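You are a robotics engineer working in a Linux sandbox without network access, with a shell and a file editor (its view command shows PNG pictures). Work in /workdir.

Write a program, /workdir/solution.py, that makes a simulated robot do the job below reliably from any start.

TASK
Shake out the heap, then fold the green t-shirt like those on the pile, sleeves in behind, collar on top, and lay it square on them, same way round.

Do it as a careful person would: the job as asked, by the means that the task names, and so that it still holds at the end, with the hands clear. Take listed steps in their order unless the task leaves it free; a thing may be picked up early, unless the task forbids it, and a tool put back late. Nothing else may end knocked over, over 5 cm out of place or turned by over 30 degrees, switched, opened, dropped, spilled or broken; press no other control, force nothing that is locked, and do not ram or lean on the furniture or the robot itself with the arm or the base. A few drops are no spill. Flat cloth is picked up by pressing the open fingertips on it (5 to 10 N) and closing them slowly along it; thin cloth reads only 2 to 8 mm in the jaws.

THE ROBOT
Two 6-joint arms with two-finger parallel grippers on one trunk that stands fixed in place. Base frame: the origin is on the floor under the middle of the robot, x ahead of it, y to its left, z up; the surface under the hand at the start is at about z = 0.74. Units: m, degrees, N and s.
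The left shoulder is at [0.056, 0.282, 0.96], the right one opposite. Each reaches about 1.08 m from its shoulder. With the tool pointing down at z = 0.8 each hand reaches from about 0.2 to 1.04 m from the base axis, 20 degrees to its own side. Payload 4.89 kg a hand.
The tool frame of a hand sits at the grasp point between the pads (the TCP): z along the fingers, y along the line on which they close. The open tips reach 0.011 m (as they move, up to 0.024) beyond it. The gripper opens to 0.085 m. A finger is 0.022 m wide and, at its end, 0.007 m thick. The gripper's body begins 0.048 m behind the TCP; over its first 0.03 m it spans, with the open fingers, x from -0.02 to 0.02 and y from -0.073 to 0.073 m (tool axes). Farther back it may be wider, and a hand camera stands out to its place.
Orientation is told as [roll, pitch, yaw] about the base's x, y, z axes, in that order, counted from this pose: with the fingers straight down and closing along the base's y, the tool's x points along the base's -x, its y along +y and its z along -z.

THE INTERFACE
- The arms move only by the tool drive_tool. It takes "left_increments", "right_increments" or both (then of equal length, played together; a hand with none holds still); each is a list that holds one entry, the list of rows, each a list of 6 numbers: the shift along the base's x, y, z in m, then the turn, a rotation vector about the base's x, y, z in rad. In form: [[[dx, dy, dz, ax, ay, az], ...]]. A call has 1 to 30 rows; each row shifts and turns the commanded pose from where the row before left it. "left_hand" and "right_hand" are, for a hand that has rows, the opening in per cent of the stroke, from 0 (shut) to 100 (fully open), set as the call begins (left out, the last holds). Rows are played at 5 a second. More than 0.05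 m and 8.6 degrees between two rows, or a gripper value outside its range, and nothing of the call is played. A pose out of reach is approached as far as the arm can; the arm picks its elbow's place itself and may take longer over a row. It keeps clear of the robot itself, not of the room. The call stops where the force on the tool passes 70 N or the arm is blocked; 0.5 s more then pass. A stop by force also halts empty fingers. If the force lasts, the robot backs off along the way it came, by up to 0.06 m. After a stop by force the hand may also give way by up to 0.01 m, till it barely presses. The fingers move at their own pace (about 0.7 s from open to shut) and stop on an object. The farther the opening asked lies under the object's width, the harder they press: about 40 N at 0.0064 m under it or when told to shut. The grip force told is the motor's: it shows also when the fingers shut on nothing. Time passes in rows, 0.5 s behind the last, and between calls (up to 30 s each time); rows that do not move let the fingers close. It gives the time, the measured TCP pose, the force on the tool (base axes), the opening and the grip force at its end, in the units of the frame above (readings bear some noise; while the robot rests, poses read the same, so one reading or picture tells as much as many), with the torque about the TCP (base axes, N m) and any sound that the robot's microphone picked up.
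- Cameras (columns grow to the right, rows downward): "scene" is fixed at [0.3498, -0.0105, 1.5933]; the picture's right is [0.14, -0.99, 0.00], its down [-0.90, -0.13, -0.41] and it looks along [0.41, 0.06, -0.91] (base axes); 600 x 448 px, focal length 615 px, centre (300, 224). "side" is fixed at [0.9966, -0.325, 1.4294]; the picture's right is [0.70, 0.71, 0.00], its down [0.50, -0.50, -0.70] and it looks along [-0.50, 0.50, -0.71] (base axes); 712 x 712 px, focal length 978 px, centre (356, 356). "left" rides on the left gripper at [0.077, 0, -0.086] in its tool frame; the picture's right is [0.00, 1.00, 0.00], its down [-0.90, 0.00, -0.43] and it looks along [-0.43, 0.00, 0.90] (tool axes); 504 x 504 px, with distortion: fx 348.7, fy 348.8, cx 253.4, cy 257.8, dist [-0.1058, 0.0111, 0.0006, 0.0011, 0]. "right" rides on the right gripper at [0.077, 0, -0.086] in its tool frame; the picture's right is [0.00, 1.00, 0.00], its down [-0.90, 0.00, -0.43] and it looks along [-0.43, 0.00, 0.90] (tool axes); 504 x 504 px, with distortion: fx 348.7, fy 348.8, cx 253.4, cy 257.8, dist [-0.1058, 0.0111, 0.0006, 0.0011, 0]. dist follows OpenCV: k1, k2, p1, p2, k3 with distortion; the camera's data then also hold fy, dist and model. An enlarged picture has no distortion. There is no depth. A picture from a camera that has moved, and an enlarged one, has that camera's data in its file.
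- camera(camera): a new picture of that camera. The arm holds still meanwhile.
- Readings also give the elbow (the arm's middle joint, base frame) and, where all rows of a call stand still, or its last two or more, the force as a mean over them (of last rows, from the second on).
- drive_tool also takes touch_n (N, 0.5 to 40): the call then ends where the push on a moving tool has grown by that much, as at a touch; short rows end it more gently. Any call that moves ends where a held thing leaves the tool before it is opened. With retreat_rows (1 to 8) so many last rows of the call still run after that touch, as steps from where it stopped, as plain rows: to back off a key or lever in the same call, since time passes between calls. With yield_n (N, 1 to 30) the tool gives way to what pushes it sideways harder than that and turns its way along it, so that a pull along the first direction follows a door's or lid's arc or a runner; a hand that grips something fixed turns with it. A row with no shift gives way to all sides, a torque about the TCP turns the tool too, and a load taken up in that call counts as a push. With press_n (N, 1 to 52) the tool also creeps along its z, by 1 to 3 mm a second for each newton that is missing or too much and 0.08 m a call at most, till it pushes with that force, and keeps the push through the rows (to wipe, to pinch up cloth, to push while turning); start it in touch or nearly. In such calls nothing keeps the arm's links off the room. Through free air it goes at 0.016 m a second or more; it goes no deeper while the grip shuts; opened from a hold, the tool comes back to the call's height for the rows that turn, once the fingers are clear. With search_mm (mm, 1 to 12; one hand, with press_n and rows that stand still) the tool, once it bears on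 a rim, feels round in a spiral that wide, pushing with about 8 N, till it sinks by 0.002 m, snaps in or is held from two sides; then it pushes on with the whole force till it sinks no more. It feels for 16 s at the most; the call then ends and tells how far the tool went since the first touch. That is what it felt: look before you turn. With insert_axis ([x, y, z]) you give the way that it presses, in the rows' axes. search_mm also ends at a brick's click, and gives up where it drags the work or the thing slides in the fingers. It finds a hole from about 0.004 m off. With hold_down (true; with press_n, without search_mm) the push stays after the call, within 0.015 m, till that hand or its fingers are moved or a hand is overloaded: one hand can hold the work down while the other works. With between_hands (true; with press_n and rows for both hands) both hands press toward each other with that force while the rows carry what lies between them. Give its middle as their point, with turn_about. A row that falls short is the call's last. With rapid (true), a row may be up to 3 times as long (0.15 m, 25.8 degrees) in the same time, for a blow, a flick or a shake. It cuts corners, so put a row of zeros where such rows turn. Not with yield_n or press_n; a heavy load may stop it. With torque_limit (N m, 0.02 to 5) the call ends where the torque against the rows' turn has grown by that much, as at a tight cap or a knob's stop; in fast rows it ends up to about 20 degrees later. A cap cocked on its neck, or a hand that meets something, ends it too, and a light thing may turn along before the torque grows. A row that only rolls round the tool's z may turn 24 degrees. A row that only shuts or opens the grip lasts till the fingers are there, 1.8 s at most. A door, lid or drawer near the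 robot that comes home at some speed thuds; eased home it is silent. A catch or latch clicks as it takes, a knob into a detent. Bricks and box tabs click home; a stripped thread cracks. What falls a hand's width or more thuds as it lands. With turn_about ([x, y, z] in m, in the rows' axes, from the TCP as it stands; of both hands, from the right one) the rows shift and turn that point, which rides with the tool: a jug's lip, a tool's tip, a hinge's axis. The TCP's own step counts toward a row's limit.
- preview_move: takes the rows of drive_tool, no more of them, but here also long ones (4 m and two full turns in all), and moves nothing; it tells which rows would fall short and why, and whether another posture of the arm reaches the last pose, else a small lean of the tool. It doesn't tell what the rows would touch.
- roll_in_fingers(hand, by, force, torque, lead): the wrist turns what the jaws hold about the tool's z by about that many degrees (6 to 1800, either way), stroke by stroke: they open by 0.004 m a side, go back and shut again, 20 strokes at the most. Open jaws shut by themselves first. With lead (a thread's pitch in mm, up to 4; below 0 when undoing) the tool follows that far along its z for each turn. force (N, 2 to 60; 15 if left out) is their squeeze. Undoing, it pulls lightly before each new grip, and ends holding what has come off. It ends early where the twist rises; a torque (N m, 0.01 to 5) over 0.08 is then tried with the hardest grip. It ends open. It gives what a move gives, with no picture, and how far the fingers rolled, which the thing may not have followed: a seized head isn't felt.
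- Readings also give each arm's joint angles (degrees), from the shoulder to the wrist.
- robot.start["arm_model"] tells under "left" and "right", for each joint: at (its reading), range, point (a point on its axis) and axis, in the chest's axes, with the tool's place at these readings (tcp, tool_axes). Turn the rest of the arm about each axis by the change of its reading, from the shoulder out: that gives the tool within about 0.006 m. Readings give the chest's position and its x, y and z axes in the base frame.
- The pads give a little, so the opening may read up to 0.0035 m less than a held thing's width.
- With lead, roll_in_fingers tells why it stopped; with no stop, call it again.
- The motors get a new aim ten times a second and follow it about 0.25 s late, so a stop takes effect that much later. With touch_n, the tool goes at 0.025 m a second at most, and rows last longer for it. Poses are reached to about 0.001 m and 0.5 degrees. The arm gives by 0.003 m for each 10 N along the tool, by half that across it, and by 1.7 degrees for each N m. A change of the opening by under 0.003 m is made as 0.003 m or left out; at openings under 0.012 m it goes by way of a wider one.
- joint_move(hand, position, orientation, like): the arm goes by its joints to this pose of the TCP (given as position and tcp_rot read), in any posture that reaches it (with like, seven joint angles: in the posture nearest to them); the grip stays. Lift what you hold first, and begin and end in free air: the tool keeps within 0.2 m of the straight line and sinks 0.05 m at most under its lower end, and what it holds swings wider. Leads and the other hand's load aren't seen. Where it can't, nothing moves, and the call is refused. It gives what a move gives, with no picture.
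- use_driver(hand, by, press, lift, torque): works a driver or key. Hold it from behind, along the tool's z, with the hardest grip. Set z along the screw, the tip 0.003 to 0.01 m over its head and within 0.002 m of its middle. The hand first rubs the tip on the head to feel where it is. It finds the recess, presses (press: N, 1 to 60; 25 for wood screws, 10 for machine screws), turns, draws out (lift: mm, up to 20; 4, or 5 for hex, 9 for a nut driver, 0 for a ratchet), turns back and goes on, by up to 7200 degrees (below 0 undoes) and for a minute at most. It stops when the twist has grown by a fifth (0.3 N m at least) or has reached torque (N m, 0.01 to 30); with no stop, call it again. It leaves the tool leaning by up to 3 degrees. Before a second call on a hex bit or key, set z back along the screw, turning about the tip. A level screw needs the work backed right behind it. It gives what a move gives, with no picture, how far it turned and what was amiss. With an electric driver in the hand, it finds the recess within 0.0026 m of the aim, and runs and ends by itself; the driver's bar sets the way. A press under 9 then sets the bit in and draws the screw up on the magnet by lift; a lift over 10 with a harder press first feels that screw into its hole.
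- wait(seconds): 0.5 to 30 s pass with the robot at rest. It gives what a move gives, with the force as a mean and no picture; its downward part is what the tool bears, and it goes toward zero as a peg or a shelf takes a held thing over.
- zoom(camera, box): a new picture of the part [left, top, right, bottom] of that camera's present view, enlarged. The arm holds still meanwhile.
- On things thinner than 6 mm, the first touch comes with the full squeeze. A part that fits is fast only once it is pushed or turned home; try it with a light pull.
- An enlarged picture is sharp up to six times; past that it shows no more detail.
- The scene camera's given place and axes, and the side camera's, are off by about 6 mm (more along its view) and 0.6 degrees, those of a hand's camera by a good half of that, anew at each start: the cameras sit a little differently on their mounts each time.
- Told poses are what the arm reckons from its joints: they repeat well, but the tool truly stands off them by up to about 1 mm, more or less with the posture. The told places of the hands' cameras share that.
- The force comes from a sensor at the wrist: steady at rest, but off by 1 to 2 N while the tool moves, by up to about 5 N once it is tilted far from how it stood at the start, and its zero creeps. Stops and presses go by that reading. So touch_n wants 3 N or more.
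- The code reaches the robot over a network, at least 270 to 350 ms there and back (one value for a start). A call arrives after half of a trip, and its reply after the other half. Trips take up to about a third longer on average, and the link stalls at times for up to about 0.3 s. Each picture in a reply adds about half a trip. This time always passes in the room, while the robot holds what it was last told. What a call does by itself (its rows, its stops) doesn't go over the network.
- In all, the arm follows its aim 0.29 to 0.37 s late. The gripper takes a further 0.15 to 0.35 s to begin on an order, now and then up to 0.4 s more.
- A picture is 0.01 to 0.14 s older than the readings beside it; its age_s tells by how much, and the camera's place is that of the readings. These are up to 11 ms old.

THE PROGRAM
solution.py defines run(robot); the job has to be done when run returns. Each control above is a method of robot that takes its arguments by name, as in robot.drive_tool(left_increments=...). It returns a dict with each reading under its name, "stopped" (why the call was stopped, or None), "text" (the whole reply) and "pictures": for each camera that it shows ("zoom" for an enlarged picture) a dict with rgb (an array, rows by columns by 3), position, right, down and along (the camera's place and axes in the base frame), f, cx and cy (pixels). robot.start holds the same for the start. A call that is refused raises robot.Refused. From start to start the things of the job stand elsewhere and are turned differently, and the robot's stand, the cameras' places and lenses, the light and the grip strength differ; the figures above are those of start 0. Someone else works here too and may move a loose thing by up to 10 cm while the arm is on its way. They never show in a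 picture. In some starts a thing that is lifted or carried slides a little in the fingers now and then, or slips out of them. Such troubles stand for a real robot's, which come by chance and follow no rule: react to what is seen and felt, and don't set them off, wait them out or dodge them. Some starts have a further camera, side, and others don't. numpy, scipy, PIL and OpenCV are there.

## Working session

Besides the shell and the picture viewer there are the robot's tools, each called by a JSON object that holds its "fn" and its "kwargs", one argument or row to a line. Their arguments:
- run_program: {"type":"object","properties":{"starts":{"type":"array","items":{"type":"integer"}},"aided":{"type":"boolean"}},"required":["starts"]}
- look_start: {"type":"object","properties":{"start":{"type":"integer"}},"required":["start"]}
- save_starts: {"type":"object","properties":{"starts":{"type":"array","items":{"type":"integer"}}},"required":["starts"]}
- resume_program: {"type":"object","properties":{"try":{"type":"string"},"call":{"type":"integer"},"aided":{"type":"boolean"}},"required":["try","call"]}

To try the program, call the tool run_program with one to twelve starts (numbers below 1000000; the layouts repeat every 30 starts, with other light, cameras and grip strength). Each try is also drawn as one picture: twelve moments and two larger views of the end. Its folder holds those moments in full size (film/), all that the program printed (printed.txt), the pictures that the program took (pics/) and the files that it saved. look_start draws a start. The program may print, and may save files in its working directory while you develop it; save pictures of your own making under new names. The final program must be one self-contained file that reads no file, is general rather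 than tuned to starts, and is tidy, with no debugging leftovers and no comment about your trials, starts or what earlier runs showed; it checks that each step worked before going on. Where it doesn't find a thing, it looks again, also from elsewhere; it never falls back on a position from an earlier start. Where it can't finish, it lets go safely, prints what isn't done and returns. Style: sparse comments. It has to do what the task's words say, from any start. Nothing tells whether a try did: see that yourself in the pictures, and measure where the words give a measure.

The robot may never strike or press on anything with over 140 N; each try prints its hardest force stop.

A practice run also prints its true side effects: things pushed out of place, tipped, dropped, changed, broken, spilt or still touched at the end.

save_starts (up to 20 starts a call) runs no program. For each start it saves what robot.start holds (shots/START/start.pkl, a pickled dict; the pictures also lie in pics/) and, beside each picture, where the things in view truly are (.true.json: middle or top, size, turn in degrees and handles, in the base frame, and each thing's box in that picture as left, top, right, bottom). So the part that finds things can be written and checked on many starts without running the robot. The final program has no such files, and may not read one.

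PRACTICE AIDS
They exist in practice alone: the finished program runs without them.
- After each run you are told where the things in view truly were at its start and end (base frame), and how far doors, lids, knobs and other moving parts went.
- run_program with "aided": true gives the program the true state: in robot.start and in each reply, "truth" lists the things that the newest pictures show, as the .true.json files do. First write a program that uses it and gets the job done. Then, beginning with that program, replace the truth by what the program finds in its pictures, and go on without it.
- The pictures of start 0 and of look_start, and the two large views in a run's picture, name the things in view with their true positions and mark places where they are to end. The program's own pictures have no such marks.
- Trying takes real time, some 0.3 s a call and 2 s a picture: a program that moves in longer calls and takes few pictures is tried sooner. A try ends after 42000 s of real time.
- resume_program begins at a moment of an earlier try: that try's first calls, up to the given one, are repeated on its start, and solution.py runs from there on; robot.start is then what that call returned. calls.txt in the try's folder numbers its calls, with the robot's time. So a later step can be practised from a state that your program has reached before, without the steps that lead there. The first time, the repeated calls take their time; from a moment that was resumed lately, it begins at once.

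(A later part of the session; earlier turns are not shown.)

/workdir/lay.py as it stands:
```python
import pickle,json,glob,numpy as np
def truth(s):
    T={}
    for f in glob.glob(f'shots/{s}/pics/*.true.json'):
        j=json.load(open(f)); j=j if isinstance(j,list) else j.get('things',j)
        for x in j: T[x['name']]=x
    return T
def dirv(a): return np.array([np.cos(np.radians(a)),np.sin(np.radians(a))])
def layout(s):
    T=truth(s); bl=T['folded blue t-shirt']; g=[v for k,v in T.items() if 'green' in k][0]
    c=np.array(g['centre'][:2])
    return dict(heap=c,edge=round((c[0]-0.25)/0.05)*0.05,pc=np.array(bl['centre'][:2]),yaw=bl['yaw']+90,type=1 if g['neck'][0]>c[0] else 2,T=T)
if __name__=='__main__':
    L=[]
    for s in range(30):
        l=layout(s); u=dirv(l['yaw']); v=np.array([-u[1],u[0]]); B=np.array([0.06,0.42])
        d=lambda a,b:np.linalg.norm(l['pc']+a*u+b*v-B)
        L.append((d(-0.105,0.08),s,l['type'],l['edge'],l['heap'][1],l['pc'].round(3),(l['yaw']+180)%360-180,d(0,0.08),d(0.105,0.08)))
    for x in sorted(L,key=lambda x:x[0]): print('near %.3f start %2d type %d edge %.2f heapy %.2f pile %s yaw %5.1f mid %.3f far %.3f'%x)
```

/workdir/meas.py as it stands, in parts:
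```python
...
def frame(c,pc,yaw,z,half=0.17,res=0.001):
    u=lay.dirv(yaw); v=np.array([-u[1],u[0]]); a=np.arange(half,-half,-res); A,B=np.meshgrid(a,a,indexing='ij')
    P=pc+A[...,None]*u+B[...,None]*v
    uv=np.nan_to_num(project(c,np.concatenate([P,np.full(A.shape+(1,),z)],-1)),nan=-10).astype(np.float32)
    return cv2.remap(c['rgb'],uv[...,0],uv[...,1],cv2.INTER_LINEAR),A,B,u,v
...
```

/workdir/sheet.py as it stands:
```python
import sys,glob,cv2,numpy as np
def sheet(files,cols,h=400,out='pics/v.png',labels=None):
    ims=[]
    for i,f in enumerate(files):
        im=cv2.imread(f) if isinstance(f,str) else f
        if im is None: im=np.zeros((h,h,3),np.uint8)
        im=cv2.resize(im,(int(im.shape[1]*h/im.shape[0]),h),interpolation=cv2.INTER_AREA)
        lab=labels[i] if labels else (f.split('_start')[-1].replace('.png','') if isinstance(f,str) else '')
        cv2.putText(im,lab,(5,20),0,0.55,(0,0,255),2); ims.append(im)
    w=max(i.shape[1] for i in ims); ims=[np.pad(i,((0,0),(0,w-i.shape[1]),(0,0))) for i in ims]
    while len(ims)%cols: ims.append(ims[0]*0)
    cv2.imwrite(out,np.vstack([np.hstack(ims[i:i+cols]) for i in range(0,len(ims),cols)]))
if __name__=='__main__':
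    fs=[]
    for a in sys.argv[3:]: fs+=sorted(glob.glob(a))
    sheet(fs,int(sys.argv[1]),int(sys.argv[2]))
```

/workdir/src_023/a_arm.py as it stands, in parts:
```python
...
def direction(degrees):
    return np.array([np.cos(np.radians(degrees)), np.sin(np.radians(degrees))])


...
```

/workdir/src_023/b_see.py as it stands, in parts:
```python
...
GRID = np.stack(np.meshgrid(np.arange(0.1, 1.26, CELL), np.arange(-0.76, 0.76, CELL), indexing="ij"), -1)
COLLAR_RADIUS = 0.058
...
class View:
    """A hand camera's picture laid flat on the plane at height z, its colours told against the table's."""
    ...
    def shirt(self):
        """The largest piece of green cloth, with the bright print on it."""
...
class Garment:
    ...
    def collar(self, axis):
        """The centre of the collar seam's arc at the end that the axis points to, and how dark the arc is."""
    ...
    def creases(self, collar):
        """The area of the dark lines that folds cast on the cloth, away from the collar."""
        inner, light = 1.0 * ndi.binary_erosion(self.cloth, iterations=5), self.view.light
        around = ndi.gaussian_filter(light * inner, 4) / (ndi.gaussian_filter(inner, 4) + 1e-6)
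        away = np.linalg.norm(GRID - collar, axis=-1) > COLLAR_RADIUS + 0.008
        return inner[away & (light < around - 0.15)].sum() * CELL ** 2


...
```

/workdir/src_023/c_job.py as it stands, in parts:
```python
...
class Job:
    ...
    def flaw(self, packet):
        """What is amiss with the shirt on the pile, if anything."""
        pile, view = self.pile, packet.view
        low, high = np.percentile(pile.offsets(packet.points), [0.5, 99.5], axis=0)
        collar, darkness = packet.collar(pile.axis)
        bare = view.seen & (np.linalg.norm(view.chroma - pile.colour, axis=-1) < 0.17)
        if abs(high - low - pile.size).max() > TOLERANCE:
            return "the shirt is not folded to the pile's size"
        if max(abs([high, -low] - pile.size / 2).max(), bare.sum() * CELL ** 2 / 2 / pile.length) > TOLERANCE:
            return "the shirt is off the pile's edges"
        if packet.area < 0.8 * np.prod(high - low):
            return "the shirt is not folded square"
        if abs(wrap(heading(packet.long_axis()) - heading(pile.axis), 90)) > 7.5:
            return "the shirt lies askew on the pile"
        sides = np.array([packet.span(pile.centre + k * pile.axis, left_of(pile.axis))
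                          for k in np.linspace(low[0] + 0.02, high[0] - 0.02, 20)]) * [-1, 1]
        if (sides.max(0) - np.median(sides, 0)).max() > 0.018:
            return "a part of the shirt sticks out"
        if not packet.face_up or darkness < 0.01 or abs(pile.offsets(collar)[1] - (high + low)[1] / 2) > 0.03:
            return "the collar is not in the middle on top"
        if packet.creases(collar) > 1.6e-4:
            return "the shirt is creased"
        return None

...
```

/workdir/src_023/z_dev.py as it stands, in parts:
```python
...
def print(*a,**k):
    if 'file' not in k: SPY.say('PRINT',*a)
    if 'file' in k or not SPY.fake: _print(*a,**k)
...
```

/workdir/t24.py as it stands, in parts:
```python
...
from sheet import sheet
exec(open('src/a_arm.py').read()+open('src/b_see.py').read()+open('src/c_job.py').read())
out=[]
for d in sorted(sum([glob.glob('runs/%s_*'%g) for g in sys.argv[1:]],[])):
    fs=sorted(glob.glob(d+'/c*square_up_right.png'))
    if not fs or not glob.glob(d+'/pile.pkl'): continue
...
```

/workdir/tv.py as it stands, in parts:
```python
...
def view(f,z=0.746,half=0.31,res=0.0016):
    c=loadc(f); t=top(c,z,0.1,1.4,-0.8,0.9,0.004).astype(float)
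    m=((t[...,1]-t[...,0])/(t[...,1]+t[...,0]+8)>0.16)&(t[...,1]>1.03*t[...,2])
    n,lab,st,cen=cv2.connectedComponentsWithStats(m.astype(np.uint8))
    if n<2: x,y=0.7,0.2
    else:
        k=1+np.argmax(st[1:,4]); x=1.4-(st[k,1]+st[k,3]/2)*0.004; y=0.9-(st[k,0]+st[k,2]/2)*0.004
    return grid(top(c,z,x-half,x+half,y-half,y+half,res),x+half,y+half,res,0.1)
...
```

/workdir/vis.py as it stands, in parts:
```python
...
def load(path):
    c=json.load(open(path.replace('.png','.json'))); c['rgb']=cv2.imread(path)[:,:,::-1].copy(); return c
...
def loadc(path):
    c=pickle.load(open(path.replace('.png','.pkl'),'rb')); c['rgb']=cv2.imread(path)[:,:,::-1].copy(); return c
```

View /workdir/pics/v.png

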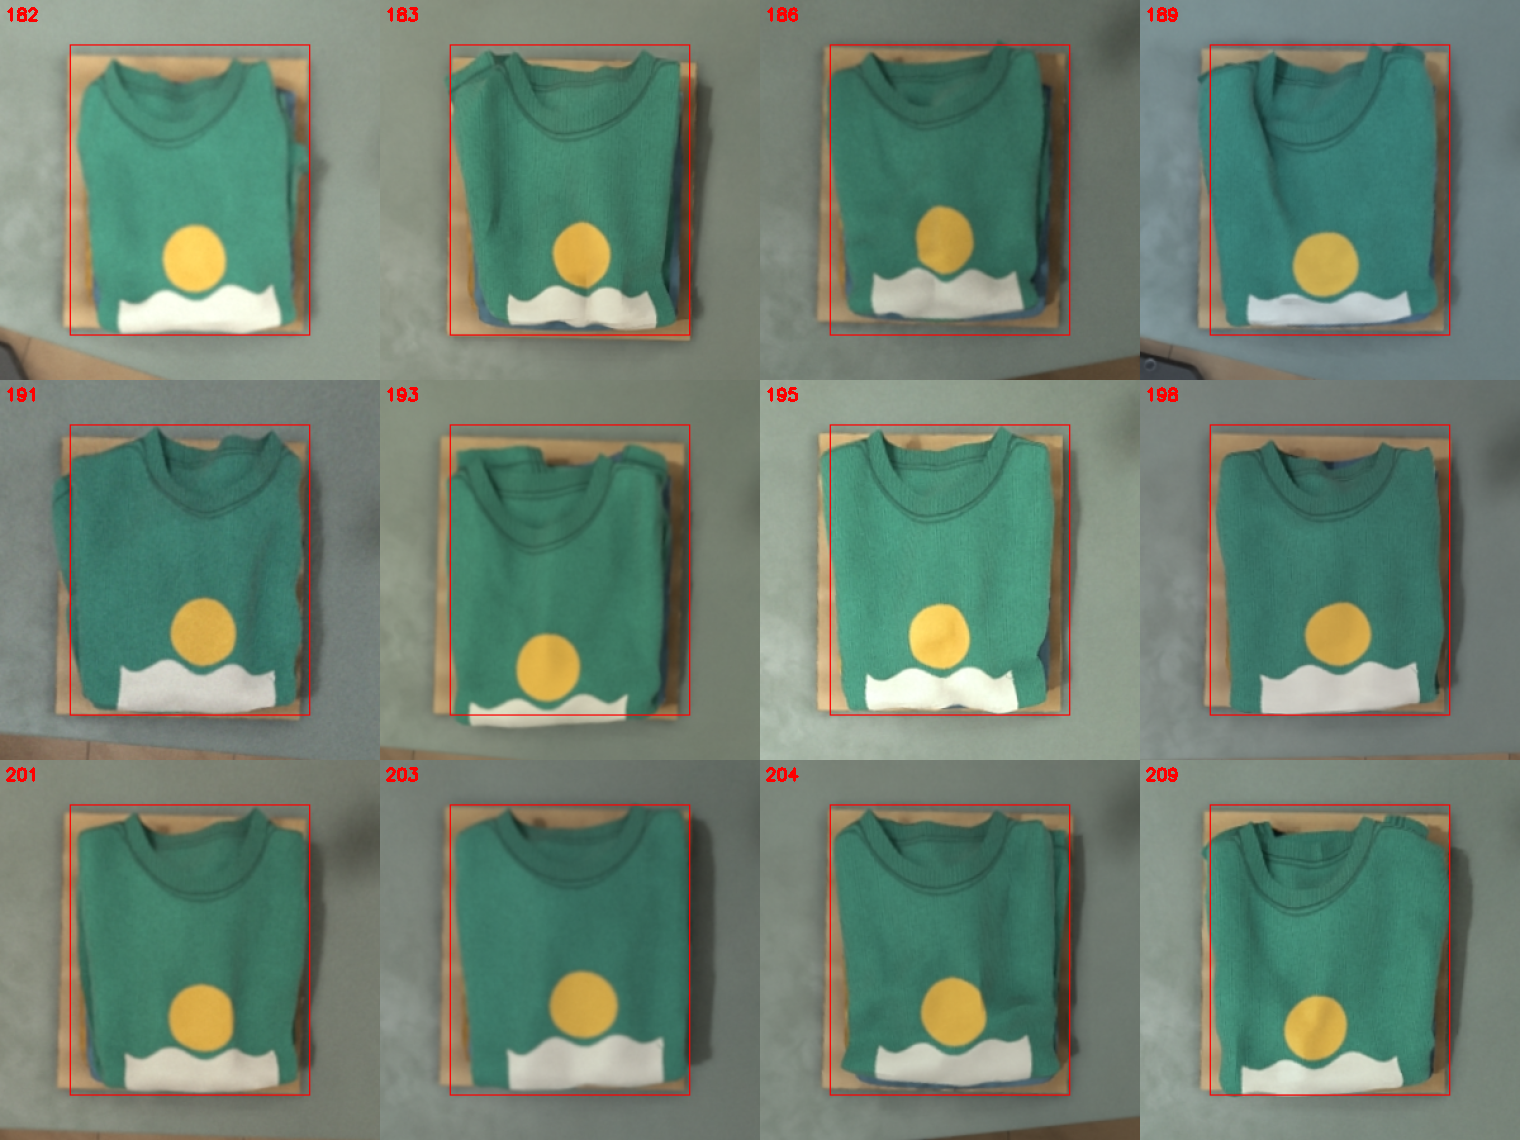

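```bash
cd /workdir && ls runs/023_start189/film; python3 - <<'E'
import cv2,glob,numpy as np
im=cv2.imread('runs/023_start189/film.png'); print(im.shape)
for f in sorted(glob.glob('runs/023_start189/film/*')): print(f,cv2.imread(f).shape if f.endswith('png') else '')
E
grep -n "left the tool" -B2 -A3 runs/023_start191/calls.txt | cut -c1-220 | head -20
```

```text
00_0s.png
01_13s.png
02_31s.png
03_49s.png
04_62s.png
05_76s.png
06_88s.png
07_99s.png
08_115s.png
09_140s.png
10_160s.png
11_172s.png
(1000, 1280, 3)
runs/023_start189/film/00_0s.png (400, 640, 3)
runs/023_start189/film/01_13s.png (400, 640, 3)
runs/023_start189/film/02_31s.png (400, 640, 3)
runs/023_start189/film/03_49s.png (400, 640, 3)
runs/023_start189/film/04_62s.png (400, 640, 3)
runs/023_start189/film/05_76s.png (400, 640, 3)
runs/023_start189/film/06_88s.png (400, 640, 3)
runs/023_start189/film/07_99s.png (400, 640, 3)
runs/023_start189/film/08_115s.png (400, 640, 3)
runs/023_start189/film/09_140s.png (400, 640, 3)
runs/023_start189/film/10_160s.png (400, 640, 3)
runs/023_start189/film/11_172s.png (400, 640, 3)
```

View /workdir/runs/023_start189/film.png

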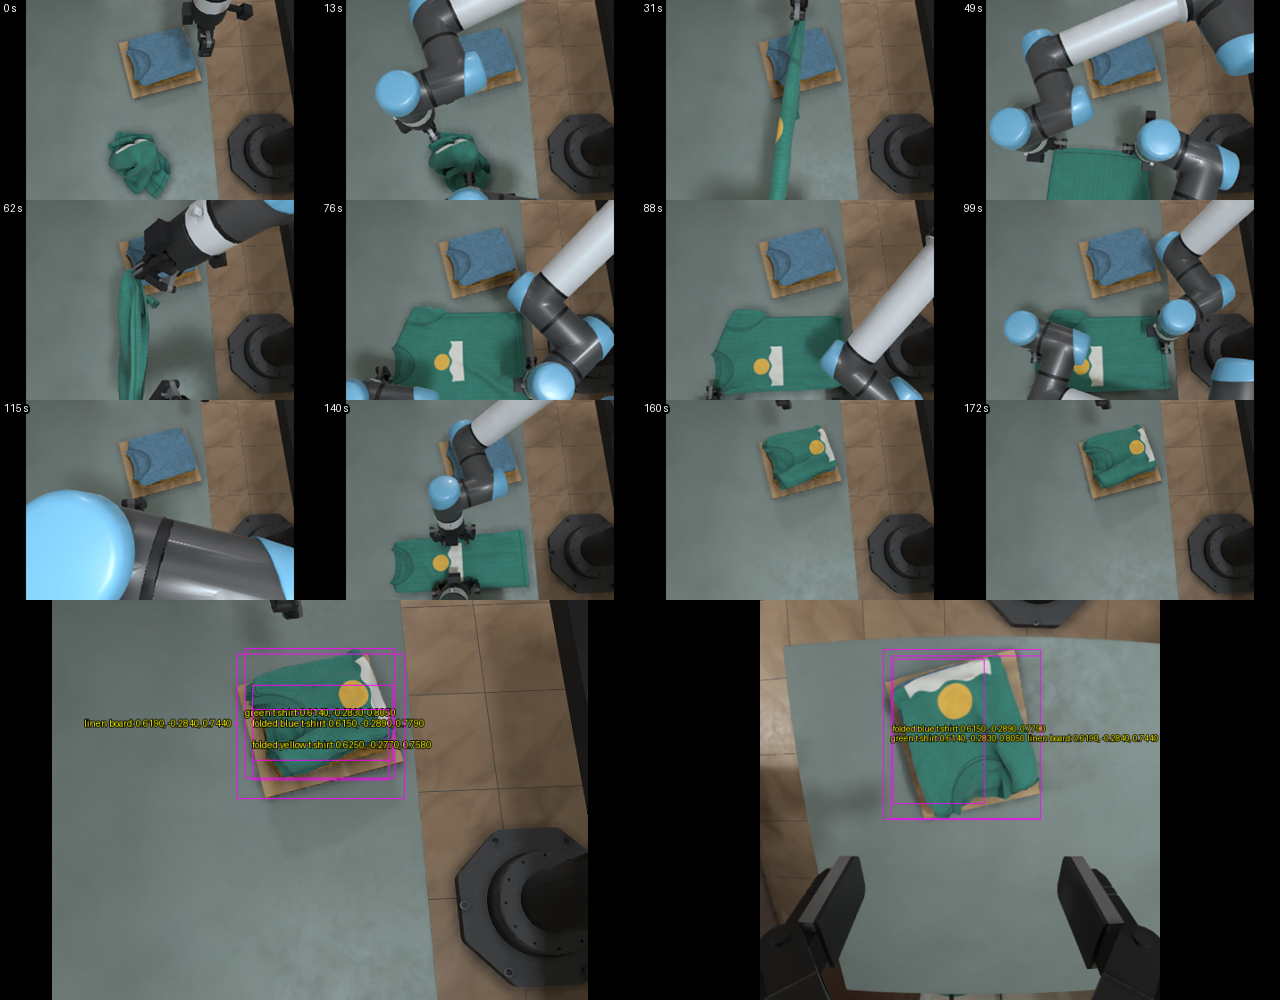

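```bash
cd /workdir && cat > t25.py <<'E'
import sys,glob,cv2,numpy as np,lay
from vis import *
from sheet import sheet
from meas import frame
exec(open('src/a_arm.py').read()+open('src/b_see.py').read())
ims,lab=[],[]
for tag in sys.argv[1:]:
    run,no=tag.split('_'); no=int(no); d=f'runs/{run}_start{no}'; L=lay.layout(no%30)
    fs=sorted(glob.glob(d+'/pics/*_right.png'),key=lambda f:int(f.rsplit('/',1)[1].split('_')[0]))[-3:]
    keep=[]
    for f in fs:
        c=load(f); g=View(c,0.808).shirt()
        if g is None or np.linalg.norm(g.centre-L['pc'])>0.05: continue
        cr=g.creases(g.collar(direction(L['yaw']))[0]); keep.append((frame(c,L['pc'],L['yaw'],0.808)[0][30:-30,30:-30,::-1].copy(),'%d %s cr%.0f'%(no,f.rsplit('/',1)[1][:3],cr*1e6)))
    for im,l in (keep[0],keep[-1]): ims.append(im); lab.append(l)
    e=cv2.imread(sorted(glob.glob(d+'/film/*.png'))[-1]); m=(e[...,1].astype(int)-e[...,2]>35)&(e[...,1].astype(int)-e[...,0]>8); r,c=[int(np.median(k)) for k in np.nonzero(m)]
    e=cv2.copyMakeBorder(e,110,110,110,110,0); ims.append(cv2.resize(e[r:r+220,c:c+220],(380,380),interpolation=cv2.INTER_CUBIC)); lab.append('%d film'%no)
sheet(ims,3,380,labels=lab)
E
python3 t25.py 023_189 023_183 023_182 023_203
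```

```text
(no output)
```

View /workdir/pics/v.png

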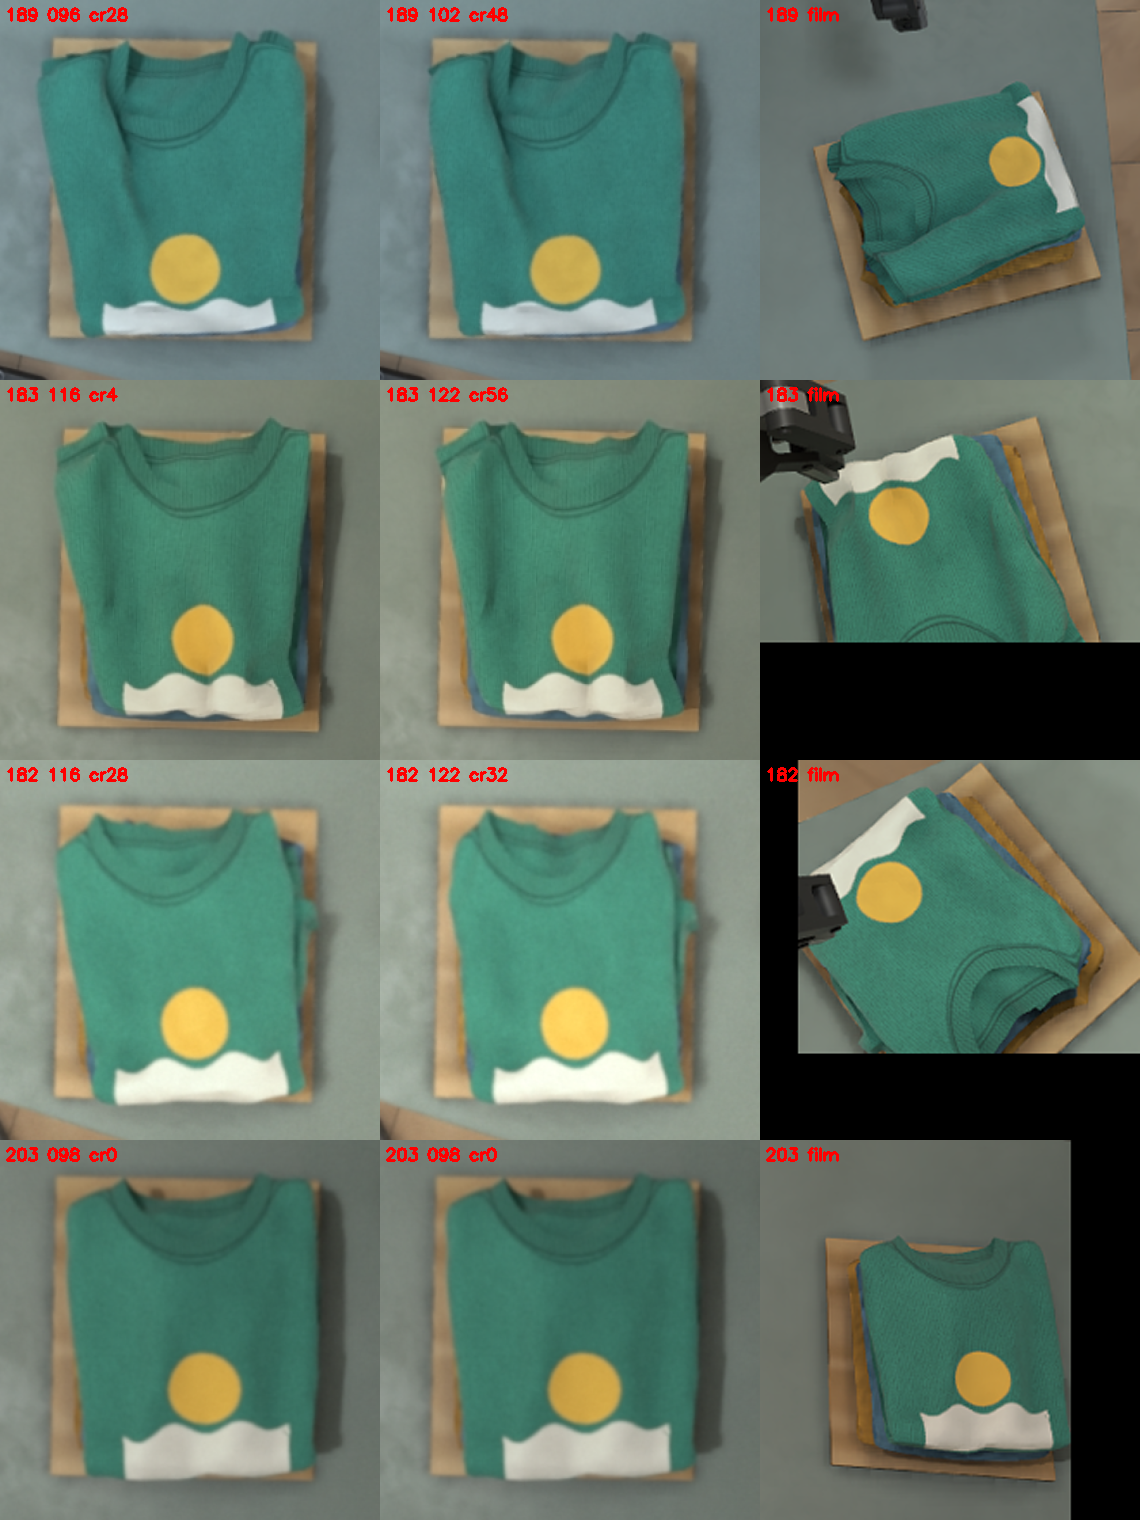

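```bash
cd /workdir && cat > t26.py <<'E'
"""soft pleat measures on all recorded end states"""
import glob,numpy as np,cv2,sys,pickle,lay
from vis import loadc,load
from sheet import sheet
from meas import frame
exec(open('src/a_arm.py').read()+open('src/b_see.py').read())
out=[]
for d in sorted(glob.glob('runs/01[5-9]_*')+glob.glob('runs/02?_*')):
    no=int(d.split('start')[1]); L=lay.layout(no%30)
    fs=sorted(glob.glob(d+'/c*square_up_right.png'))
    if fs: c=loadc(fs[-1])
    elif d[5:8] in ('020','023','024','025'): c=load(sorted(glob.glob(d+'/pics/*_right.png'),key=lambda f:int(f.rsplit('/',1)[1].split('_')[0]))[-1])
    else: continue
    g=View(c,0.808).shirt()
    if g is None: continue
    collar=g.collar(direction(L['yaw']))[0]; light=g.view.light
    inner=1.0*ndi.binary_erosion(g.cloth,iterations=5); away=np.linalg.norm(GRID-collar,axis=-1)>COLLAR_RADIUS+0.008
    sm=lambda s,w=inner:ndi.gaussian_filter(light*w,s)/(ndi.gaussian_filter(w,s)+1e-6)
    M=[g.creases(collar)*1e6]
    for s,t in ((4,0.1),(8,0.12),(8,0.15),(12,0.15),(12,0.2)): M.append((inner*away*(light<sm(s)-t)).sum()*4)
    deep=ndi.binary_erosion(g.cloth,iterations=9)&away
    for s,t in ((8,0.1),(8,0.13),(12,0.13)): M.append((deep*(light<sm(s)-t)).sum()*4)
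    out.append((d[5:].replace('start',''),M,frame(c,g.centre,L['yaw'],0.808)[0][40:-40,40:-40,::-1].copy()))
k=int(sys.argv[1]); out.sort(key=lambda o:-o[1][k]); print(len(out))
for n,M,_ in out[:24]: print('%-9s'%n,*['%5d'%m for m in M])
print('median   ',*['%5d'%m for m in np.median([o[1] for o in out],0)])
sheet([o[2] for o in out[:24]],6,260,labels=['%s %d'%(o[0],o[1][k]) for o in out[:24]])
E
python3 t26.py 7
```

```text
69
021_94     1312  1860  2388  1992  2204  1600  2456  2108  2256
021_103     524   844   960   772   888   636   780   628   696
016_77      263   400   524   396   440   316   616   444   484
023_189      48   228   324   204   304   112   404   300   368
016_66       48   344   468   244   304    44   580   284   384
023_183      56   184   344   180   284    88   572   236   428
023_209       0   112   264   120   176    12   312   176   236
021_110       0    16   216    36   136     0   336   132   284
016_67        0    36   228    52   188     0   364   128   328
022_154       8   120   196    68   100     4   312   128   176
021_119       0    48   156    48    80     0   324   120   176
021_108       0    40   180    64   164    32   168    96   152
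015_33        0    60   164     8    12     0   376    84   136
020_146       0    68   136    32    64     0   228    84   160
022_163      28   112   168    56    88     8   212    76    92
015_54        0    64   160    32    76     0   168    64   100
021_93        0    20   140    68   124    36   180    48   168
023_204      24   116   192    40    92    20   148    44   104
016_71        0     0   132     0    16     0   368    32   196
022_153       0    28    36     4     4     0    96    24    36
023_191      20    64    96    28    40    20   164    24    48
020_134       0    12    60     0    16     0   140    16    80
020_139       4    12    28    12    12     4    68    16    28
015_35        0    20    56     0     0     0    84    12    28
median        0     4    16     0     0     0    40     0     8
```

View /workdir/pics/v.png

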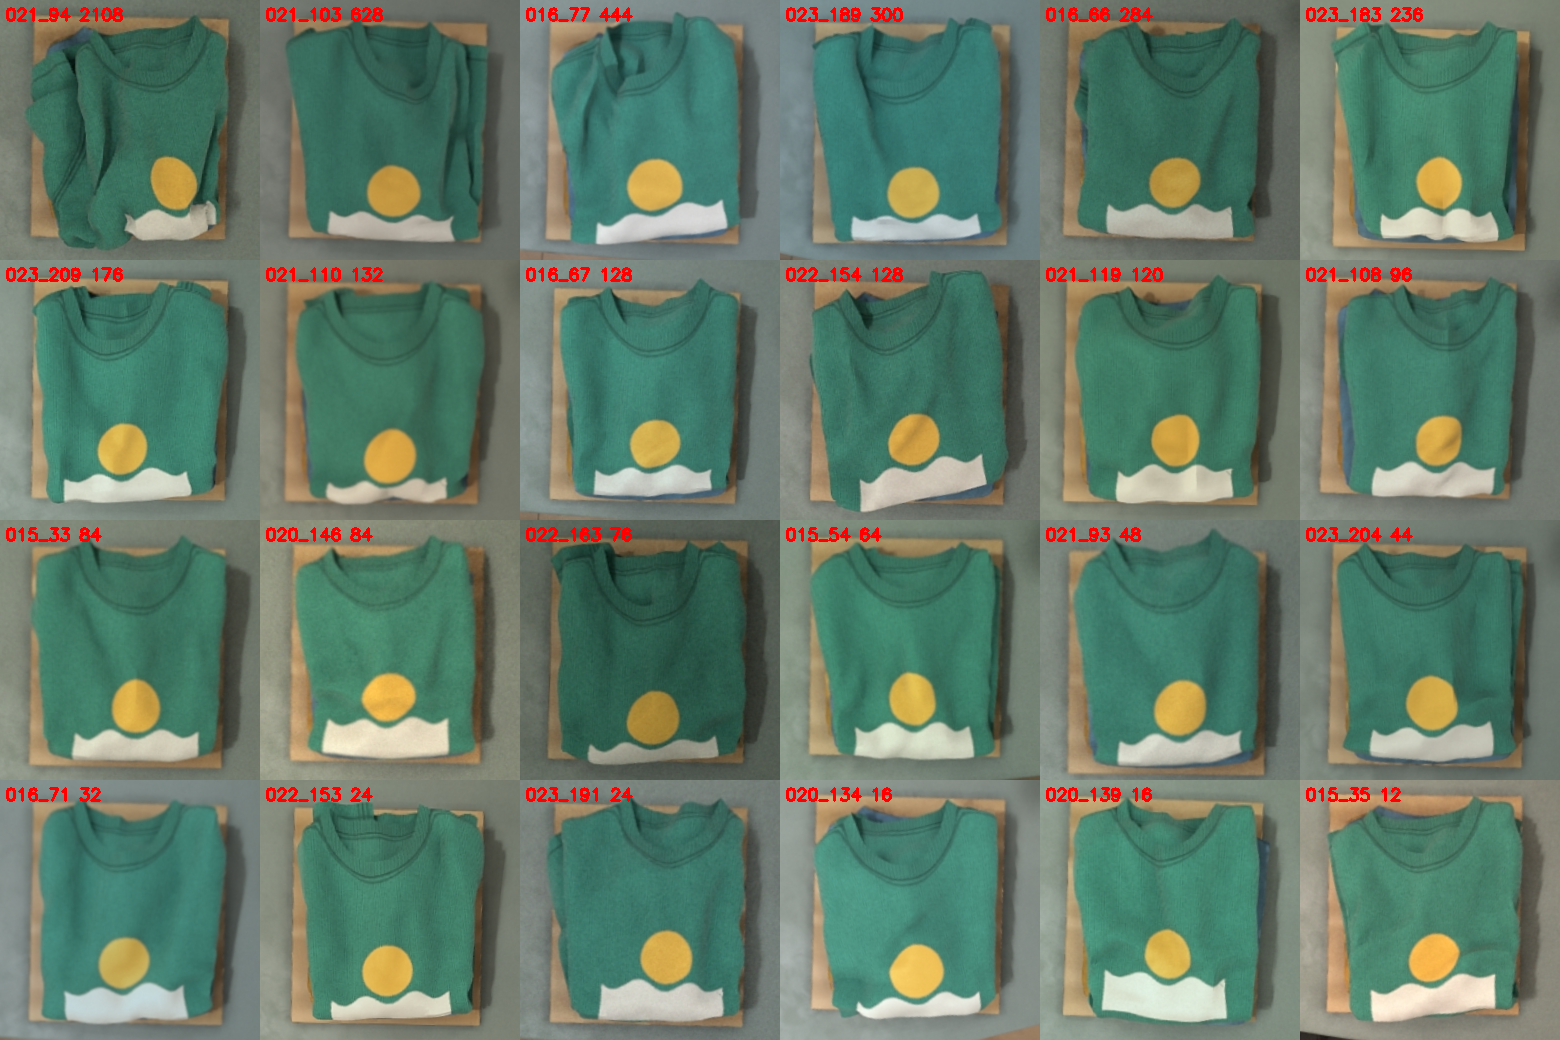

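```bash
cd /workdir && python3 - <<'E'
p='src/b_see.py'; s=open(p).read()
for old,new in (("ndi.gaussian_filter(light * inner, 4) / (ndi.gaussian_filter(inner, 4) + 1e-6)","ndi.gaussian_filter(light * inner, 12) / (ndi.gaussian_filter(inner, 12) + 1e-6)"),
                ("(light < around - 0.15)","(light < around - 0.2)"),
                ("The area of the dark lines that folds cast on the cloth","The area of the shade that folds cast on the cloth")):
    assert s.count(old)==1; s=s.replace(old,new)
open(p,'w').write(s)
p='src/c_job.py'; s=open(p).read(); assert s.count("> 1.6e-4")==1; open(p,'w').write(s.replace("> 1.6e-4","> 8e-5"))
E
python3 t26.py 0 | cut -c1-16 | head -12
python3 - <<'E'
import glob,numpy as np,lay
from vis import load,loadc
exec(open('src/a_arm.py').read()+open('src/b_see.py').read())
L=lay.layout(146%30)
for f in sorted(glob.glob('runs/020_start146/pics/*_right.png'),key=lambda f:int(f.rsplit('/',1)[1].split('_')[0])):
    g=View(load(f),0.808).shirt()
    if g is not None and g.whole and np.linalg.norm(g.centre-L['pc'])<0.04: print(f,round(g.creases(g.collar(direction(L['yaw']))[0])*1e6))
E
./build.sh a_arm b_see c_job v_none && OMP_NUM_THREADS=1 timeout 400 python3 dry4.py | cut -c1-200 | grep -c "undone: None"
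cat src/a_arm.py src/b_see.py src/c_job.py > solution.py && cp solution.py solution_024.py && rm -rf src_024 && cp -r src src_024 && python3 -m py_compile solution.py && diff solution_023.py solution.py
```

```text
69
021_94     1599 
021_103     636 
016_77      316 
023_189     112 
023_183      88 
016_66       44 
023_193      40 
021_93       36 
023_182      36 
021_108      32 
023_186      32 
runs/020_start146/pics/101_right.png 188
runs/020_start146/pics/108_right.png 256
runs/020_start146/pics/112_right.png 316
runs/020_start146/pics/255_right.png 0
30
479c479
<         """The area of the dark lines that folds cast on the cloth, away from the collar."""
---
>         """The area of the shade that folds cast on the cloth, away from the collar."""
481c481
<         around = ndi.gaussian_filter(light * inner, 4) / (ndi.gaussian_filter(inner, 4) + 1e-6)
---
>         around = ndi.gaussian_filter(light * inner, 12) / (ndi.gaussian_filter(inner, 12) + 1e-6)
483c483
<         return inner[away & (light < around - 0.15)].sum() * CELL ** 2
---
>         return inner[away & (light < around - 0.2)].sum() * CELL ** 2
960c960
<         if packet.creases(collar) > 1.6e-4:
---
>         if packet.creases(collar) > 8e-5:
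```

{"fn": "run_program", "kwargs": {
  "starts": [210,211,214,215,217,218,220,222,226,230,235,238]
}}

```text
start 210: the program ran to its end; ended at 214 s after 94 calls; force stops 0; side effects: none; picture: runs/024_start210/film.png
truly, at the start (base frame, m): green t-shirt middle [0.703, 0.079, 0.772], its own corners (two of the hem, then the upper outer ends) [[0.624, 0.075, 0.741], [0.696, 0.084, 0.741], [0.752, -0.019, 0.741], [0.648, 0.156, 0.741]], the middle of its top edge [0.787, 0.057, 0.745], 21% lying open; folded blue t-shirt middle [0.612, -0.264, 0.779], turned -78.0 degrees; folded yellow t-shirt middle [0.622, -0.252, 0.758], turned -81.0 degrees; linen board middle [0.616, -0.259, 0.744], turned -79.0 degrees
truly, at the end (base frame, m): green t-shirt middle [0.603, -0.267, 0.81], its own corners (two of the hem, then the upper outer ends) [[0.687, -0.215, 0.798], [0.692, -0.28, 0.804], [0.655, -0.261, 0.816], [0.636, -0.255, 0.827]], the middle of its top edge [0.702, -0.225, 0.807], 24% lying open; folded blue t-shirt middle [0.612, -0.264, 0.779], turned -78.0 degrees; folded yellow t-shirt middle [0.622, -0.252, 0.758], turned -81.0 degrees; linen board middle [0.616, -0.259, 0.744], turned -79.0 degrees
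Done: the shirt lies folded on the pile.

start 211: the program ran to its end; ended at 213 s after 96 calls; force stops 0; side effects: none; picture: runs/024_start211/film.png
truly, at the start (base frame, m): green t-shirt middle [0.853, 0.179, 0.772], its own corners (two of the hem, then the upper outer ends) [[0.774, 0.175, 0.741], [0.846, 0.184, 0.741], [0.902, 0.081, 0.741], [0.798, 0.256, 0.741]], the middle of its top edge [0.937, 0.157, 0.745], 21% lying open; folded blue t-shirt middle [0.764, -0.21, 0.779], turned -98.0 degrees; folded yellow t-shirt middle [0.774, -0.213, 0.758], turned -100.0 degrees; linen board middle [0.77, -0.206, 0.744], turned -99.0 degrees
truly, at the end (base frame, m): green t-shirt middle [0.76, -0.205, 0.807], its own corners (two of the hem, then the upper outer ends) [[0.832, -0.182, 0.804], [0.854, -0.246, 0.794], [0.793, -0.224, 0.799], [0.808, -0.188, 0.797]], the middle of its top edge [0.859, -0.227, 0.791], 25% lying open; folded blue t-shirt middle [0.764, -0.21, 0.779], turned -98.0 degrees; folded yellow t-shirt middle [0.774, -0.213, 0.758], turned -100.0 degrees; linen board middle [0.77, -0.206, 0.744], turned -99.0 degrees
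Done: the shirt lies folded on the pile.

start 214: the program ran to its end; ended at 165 s after 79 calls; force stops 0; side effects: none; picture: runs/024_start214/film.png
truly, at the start (base frame, m): green t-shirt middle [0.697, 0.061, 0.772], its own corners (two of the hem, then the upper outer ends) [[0.776, 0.065, 0.741], [0.704, 0.056, 0.741], [0.648, 0.159, 0.741], [0.752, -0.016, 0.741]], the middle of its top edge [0.613, 0.083, 0.745], 20% lying open; folded blue t-shirt middle [0.655, -0.331, 0.779], turned -86.0 degrees; folded yellow t-shirt middle [0.667, -0.324, 0.758], turned -89.0 degrees; linen board middle [0.66, -0.326, 0.744], turned -87.0 degrees
truly, at the end (base frame, m): green t-shirt middle [0.649, -0.33, 0.808], its own corners (two of the hem, then the upper outer ends) [[0.727, -0.287, 0.799], [0.744, -0.361, 0.793], [0.694, -0.325, 0.796], [0.691, -0.318, 0.812]], the middle of its top edge [0.76, -0.328, 0.791], 25% lying open; folded blue t-shirt middle [0.655, -0.331, 0.779], turned -86.0 degrees; folded yellow t-shirt middle [0.667, -0.324, 0.758], turned -89.0 degrees; linen board middle [0.66, -0.326, 0.744], turned -87.0 degrees
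Done: the shirt lies folded on the pile.

start 215: the program ran to its end; ended at 161 s after 76 calls; force stops 0; side effects: none; picture: runs/024_start215/film.png
truly, at the start (base frame, m): green t-shirt middle [0.447, 0.011, 0.772], its own corners (two of the hem, then the upper outer ends) [[0.526, 0.015, 0.741], [0.454, 0.006, 0.741], [0.398, 0.109, 0.741], [0.502, -0.066, 0.741]], the middle of its top edge [0.363, 0.033, 0.745], 20% lying open; folded blue t-shirt middle [0.364, -0.366, 0.779], turned -81.0 degrees; folded yellow t-shirt middle [0.375, -0.355, 0.758], turned -83.0 degrees; linen board middle [0.368, -0.361, 0.744], turned -82.0 degrees
truly, at the end (base frame, m): green t-shirt middle [0.356, -0.369, 0.806], its own corners (two of the hem, then the upper outer ends) [[0.418, -0.336, 0.803], [0.452, -0.384, 0.809], [0.4, -0.368, 0.795], [0.401, -0.343, 0.799]], the middle of its top edge [0.464, -0.36, 0.791], 26% lying open; folded blue t-shirt middle [0.364, -0.366, 0.779], turned -81.0 degrees; folded yellow t-shirt middle [0.375, -0.355, 0.758], turned -83.0 degrees; linen board middle [0.368, -0.361, 0.744], turned -82.0 degrees
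Done: the shirt lies folded on the pile.

start 217: the program ran to its end; ended at 169 s after 77 calls; force stops 0; side effects: none; picture: runs/024_start217/film.png
truly, at the start (base frame, m): green t-shirt middle [0.697, 0.061, 0.772], its own corners (two of the hem, then the upper outer ends) [[0.776, 0.065, 0.741], [0.704, 0.056, 0.741], [0.648, 0.159, 0.741], [0.752, -0.016, 0.741]], the middle of its top edge [0.613, 0.083, 0.745], 20% lying open; folded blue t-shirt middle [0.596, -0.333, 0.779], turned -85.0 degrees; folded yellow t-shirt middle [0.608, -0.326, 0.758], turned -88.0 degrees; linen board middle [0.601, -0.328, 0.744], turned -87.0 degrees
truly, at the end (base frame, m): green t-shirt middle [0.585, -0.339, 0.807], its own corners (two of the hem, then the upper outer ends) [[0.684, -0.261, 0.803], [0.662, -0.352, 0.805], [0.622, -0.349, 0.805], [0.603, -0.325, 0.802]], the middle of its top edge [0.682, -0.327, 0.791], 24% lying open; folded blue t-shirt middle [0.596, -0.333, 0.779], turned -85.0 degrees; folded yellow t-shirt middle [0.608, -0.326, 0.758], turned -88.0 degrees; linen board middle [0.601, -0.328, 0.744], turned -87.0 degrees
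Done: the shirt lies folded on the pile.

start 218: the program ran to its end; ended at 210 s after 97 calls; force stops 0; side effects: none; picture: runs/024_start218/film.png
truly, at the start (base frame, m): green t-shirt middle [0.803, -0.02, 0.772], its own corners (two of the hem, then the upper outer ends) [[0.724, -0.025, 0.741], [0.796, -0.016, 0.741], [0.852, -0.119, 0.741], [0.748, 0.056, 0.741]], the middle of its top edge [0.887, -0.043, 0.745], 21% lying open; folded blue t-shirt middle [0.712, -0.389, 0.779], turned -76.0 degrees; folded yellow t-shirt middle [0.722, -0.376, 0.758], turned -78.0 degrees; linen board middle [0.716, -0.383, 0.744], turned -77.0 degrees
truly, at the end (base frame, m): green t-shirt middle [0.705, -0.389, 0.808], its own corners (two of the hem, then the upper outer ends) [[0.803, -0.346, 0.805], [0.81, -0.389, 0.8], [0.759, -0.378, 0.81], [0.747, -0.366, 0.807]], the middle of its top edge [0.809, -0.374, 0.809], 25% lying open; folded blue t-shirt middle [0.712, -0.389, 0.779], turned -76.0 degrees; folded yellow t-shirt middle [0.722, -0.376, 0.758], turned -78.0 degrees; linen board middle [0.716, -0.383, 0.744], turned -77.0 degrees
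Done: the shirt lies folded on the pile.

start 220: the program ran to its end; ended at 208 s after 92 calls; force stops 0; side effects: none; picture: runs/024_start220/film.png
truly, at the start (base frame, m): green t-shirt middle [0.753, 0.079, 0.772], its own corners (two of the hem, then the upper outer ends) [[0.674, 0.075, 0.741], [0.746, 0.084, 0.741], [0.802, -0.019, 0.741], [0.698, 0.156, 0.741]], the middle of its top edge [0.837, 0.057, 0.745], 21% lying open; folded blue t-shirt middle [0.715, -0.335, 0.779], turned -89.0 degrees; folded yellow t-shirt middle [0.725, -0.331, 0.758], turned -91.0 degrees; linen board middle [0.72, -0.33, 0.744], turned -90.0 degrees
truly, at the end (base frame, m): green t-shirt middle [0.71, -0.334, 0.805], its own corners (two of the hem, then the upper outer ends) [[0.821, -0.305, 0.802], [0.818, -0.37, 0.802], [0.746, -0.365, 0.802], [0.744, -0.339, 0.803]], the middle of its top edge [0.814, -0.321, 0.806], 25% lying open; folded blue t-shirt middle [0.715, -0.335, 0.779], turned -89.0 degrees; folded yellow t-shirt middle [0.725, -0.331, 0.758], turned -91.0 degrees; linen board middle [0.72, -0.33, 0.744], turned -90.0 degrees
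Done: the shirt lies folded on the pile.

start 222: the program ran to its end; ended at 168 s after 77 calls; force stops 0; side effects: none; picture: runs/024_start222/film.png
truly, at the start (base frame, m): green t-shirt middle [0.697, 0.061, 0.772], its own corners (two of the hem, then the upper outer ends) [[0.776, 0.066, 0.741], [0.704, 0.057, 0.741], [0.648, 0.159, 0.741], [0.752, -0.016, 0.741]], the middle of its top edge [0.613, 0.083, 0.745], 20% lying open; folded blue t-shirt middle [0.679, -0.332, 0.779], turned -90.0 degrees; folded yellow t-shirt middle [0.689, -0.33, 0.758], turned -93.0 degrees; linen board middle [0.684, -0.328, 0.744], turned -92.0 degrees
truly, at the end (base frame, m): green t-shirt middle [0.676, -0.333, 0.804], its own corners (two of the hem, then the upper outer ends) [[0.77, -0.311, 0.801], [0.783, -0.39, 0.8], [0.722, -0.364, 0.802], [0.726, -0.337, 0.794]], the middle of its top edge [0.776, -0.329, 0.796], 25% lying open; folded blue t-shirt middle [0.679, -0.332, 0.779], turned -90.0 degrees; folded yellow t-shirt middle [0.689, -0.33, 0.758], turned -93.0 degrees; linen board middle [0.684, -0.328, 0.744], turned -92.0 degrees
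Done: the shirt lies folded on the pile.

start 226: the program ran to its end; ended at 175 s after 81 calls; force stops 0; side effects: none; picture: runs/024_start226/film.png
truly, at the start (base frame, m): green t-shirt middle [0.847, 0.161, 0.772], its own corners (two of the hem, then the upper outer ends) [[0.926, 0.165, 0.741], [0.854, 0.156, 0.741], [0.798, 0.259, 0.741], [0.902, 0.084, 0.741]], the middle of its top edge [0.763, 0.183, 0.745], 20% lying open; folded blue t-shirt middle [0.755, -0.159, 0.779], turned -82.0 degrees; folded yellow t-shirt middle [0.766, -0.148, 0.758], turned -84.0 degrees; linen board middle [0.759, -0.154, 0.744], turned -83.0 degrees
truly, at the end (base frame, m): green t-shirt middle [0.745, -0.159, 0.805], its own corners (two of the hem, then the upper outer ends) [[0.856, -0.107, 0.803], [0.849, -0.167, 0.801], [0.781, -0.187, 0.802], [0.773, -0.16, 0.805]], the middle of its top edge [0.842, -0.136, 0.801], 25% lying open; folded blue t-shirt middle [0.755, -0.159, 0.779], turned -82.0 degrees; folded yellow t-shirt middle [0.766, -0.148, 0.758], turned -84.0 degrees; linen board middle [0.759, -0.154, 0.744], turned -83.0 degrees
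Done: the shirt lies folded on the pile.

start 230: the program ran to its end; ended at 210 s after 94 calls; force stops 0; side effects: none; picture: runs/024_start230/film.png
truly, at the start (base frame, m): green t-shirt middle [0.803, 0.129, 0.772], its own corners (two of the hem, then the upper outer ends) [[0.724, 0.125, 0.741], [0.796, 0.134, 0.741], [0.852, 0.031, 0.741], [0.748, 0.206, 0.741]], the middle of its top edge [0.887, 0.107, 0.745], 21% lying open; folded blue t-shirt middle [0.728, -0.282, 0.779], turned -99.0 degrees; folded yellow t-shirt middle [0.738, -0.285, 0.758], turned -101.0 degrees; linen board middle [0.734, -0.278, 0.744], turned -100.0 degrees
truly, at the end (base frame, m): green t-shirt middle [0.727, -0.275, 0.804], its own corners (two of the hem, then the upper outer ends) [[0.845, -0.229, 0.801], [0.822, -0.309, 0.801], [0.755, -0.316, 0.799], [0.783, -0.285, 0.795]], the middle of its top edge [0.821, -0.292, 0.8], 25% lying open; folded blue t-shirt middle [0.728, -0.282, 0.779], turned -99.0 degrees; folded yellow t-shirt middle [0.738, -0.285, 0.758], turned -101.0 degrees; linen board middle [0.734, -0.278, 0.744], turned -100.0 degrees
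Done: the shirt lies folded on the pile.

start 235: the program ran to its end; ended at 164 s after 77 calls; force stops 0; side effects: none; picture: runs/024_start235/film.png
truly, at the start (base frame, m): green t-shirt middle [0.697, 0.061, 0.772], its own corners (two of the hem, then the upper outer ends) [[0.776, 0.066, 0.741], [0.704, 0.057, 0.741], [0.648, 0.159, 0.741], [0.752, -0.016, 0.741]], the middle of its top edge [0.613, 0.083, 0.745], 20% lying open; folded blue t-shirt middle [0.649, -0.331, 0.779], turned -79.0 degrees; folded yellow t-shirt middle [0.66, -0.319, 0.758], turned -81.0 degrees; linen board middle [0.653, -0.326, 0.744], turned -80.0 degrees
truly, at the end (base frame, m): green t-shirt middle [0.643, -0.331, 0.806], its own corners (two of the hem, then the upper outer ends) [[0.745, -0.29, 0.795], [0.759, -0.337, 0.801], [0.664, -0.338, 0.815], [0.696, -0.34, 0.808]], the middle of its top edge [0.739, -0.312, 0.799], 24% lying open; folded blue t-shirt middle [0.649, -0.331, 0.779], turned -79.0 degrees; folded yellow t-shirt middle [0.66, -0.319, 0.758], turned -81.0 degrees; linen board middle [0.653, -0.326, 0.744], turned -80.0 degrees
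Done: the shirt lies folded on the pile.

start 238: the program ran to its end; ended at 169 s after 83 calls; force stops 0; side effects: none; picture: runs/024_start238/film.png
truly, at the start (base frame, m): green t-shirt middle [0.447, 0.011, 0.772], its own corners (two of the hem, then the upper outer ends) [[0.526, 0.016, 0.741], [0.454, 0.007, 0.741], [0.398, 0.109, 0.741], [0.502, -0.066, 0.741]], the middle of its top edge [0.363, 0.033, 0.745], 20% lying open; folded blue t-shirt middle [0.415, -0.385, 0.779], turned -89.0 degrees; folded yellow t-shirt middle [0.425, -0.38, 0.758], turned -91.0 degrees; linen board middle [0.42, -0.38, 0.744], turned -90.0 degrees
truly, at the end (base frame, m): green t-shirt middle [0.408, -0.379, 0.804], its own corners (two of the hem, then the upper outer ends) [[0.507, -0.325, 0.794], [0.518, -0.428, 0.795], [0.457, -0.405, 0.809], [0.459, -0.398, 0.794]], the middle of its top edge [0.514, -0.366, 0.791], 24% lying open; folded blue t-shirt middle [0.415, -0.385, 0.779], turned -89.0 degrees; folded yellow t-shirt middle [0.425, -0.38, 0.758], turned -91.0 degrees; linen board middle [0.42, -0.38, 0.744], turned -90.0 degrees
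Done: the shirt lies folded on the pile.
```

```bash
cd /workdir && cmp solution.py solution_024.py && cmp solution.py runs/024_start210/solution.py && echo "solution.py is the version run" && cat runs/024_*/printed.txt | sort | uniq -c && python3 measf.py 024
```

```text
solution.py is the version run
     12 Done: the shirt lies folded on the pile.
210 far -15 near +1 left -8 right +1 | L 215 W 182 | bulge [5. 4.]
211 far -12 near -4 left -1 right -4 | L 213 W 184 | bulge [8. 3.]
214 far +4 near -12 left -2 right -7 | L 221 W 180 | bulge [6. 8.]
215 far +3 near -11 left +2 right -1 | L 221 W 190 | bulge [6. 3.]
217 far -20 near -6 left -12 right +3 | L 203 W 180 | bulge [5. 3.]
218 far -8 near +3 left -5 right +8 | L 224 W 192 | bulge [ 7. 12.]
220 far -3 near -5 left +5 right -11 | L 221 W 183 | bulge [11.  3.]
222 far -7 near -2 left -9 right +6 | L 220 W 186 | bulge [4. 6.]
226 far -8 near -6 left -3 right -2 | L 215 W 184 | bulge [6. 4.]
230 far -6 near -5 left +8 right -10 | L 218 W 187 | bulge [8. 2.]
235 far +4 near -19 left -11 right -10 | L 214 W 168 | bulge [3. 2.]
238 far -3 near -2 left +8 right -14 | L 224 W 183 | bulge [9. 2.]
```

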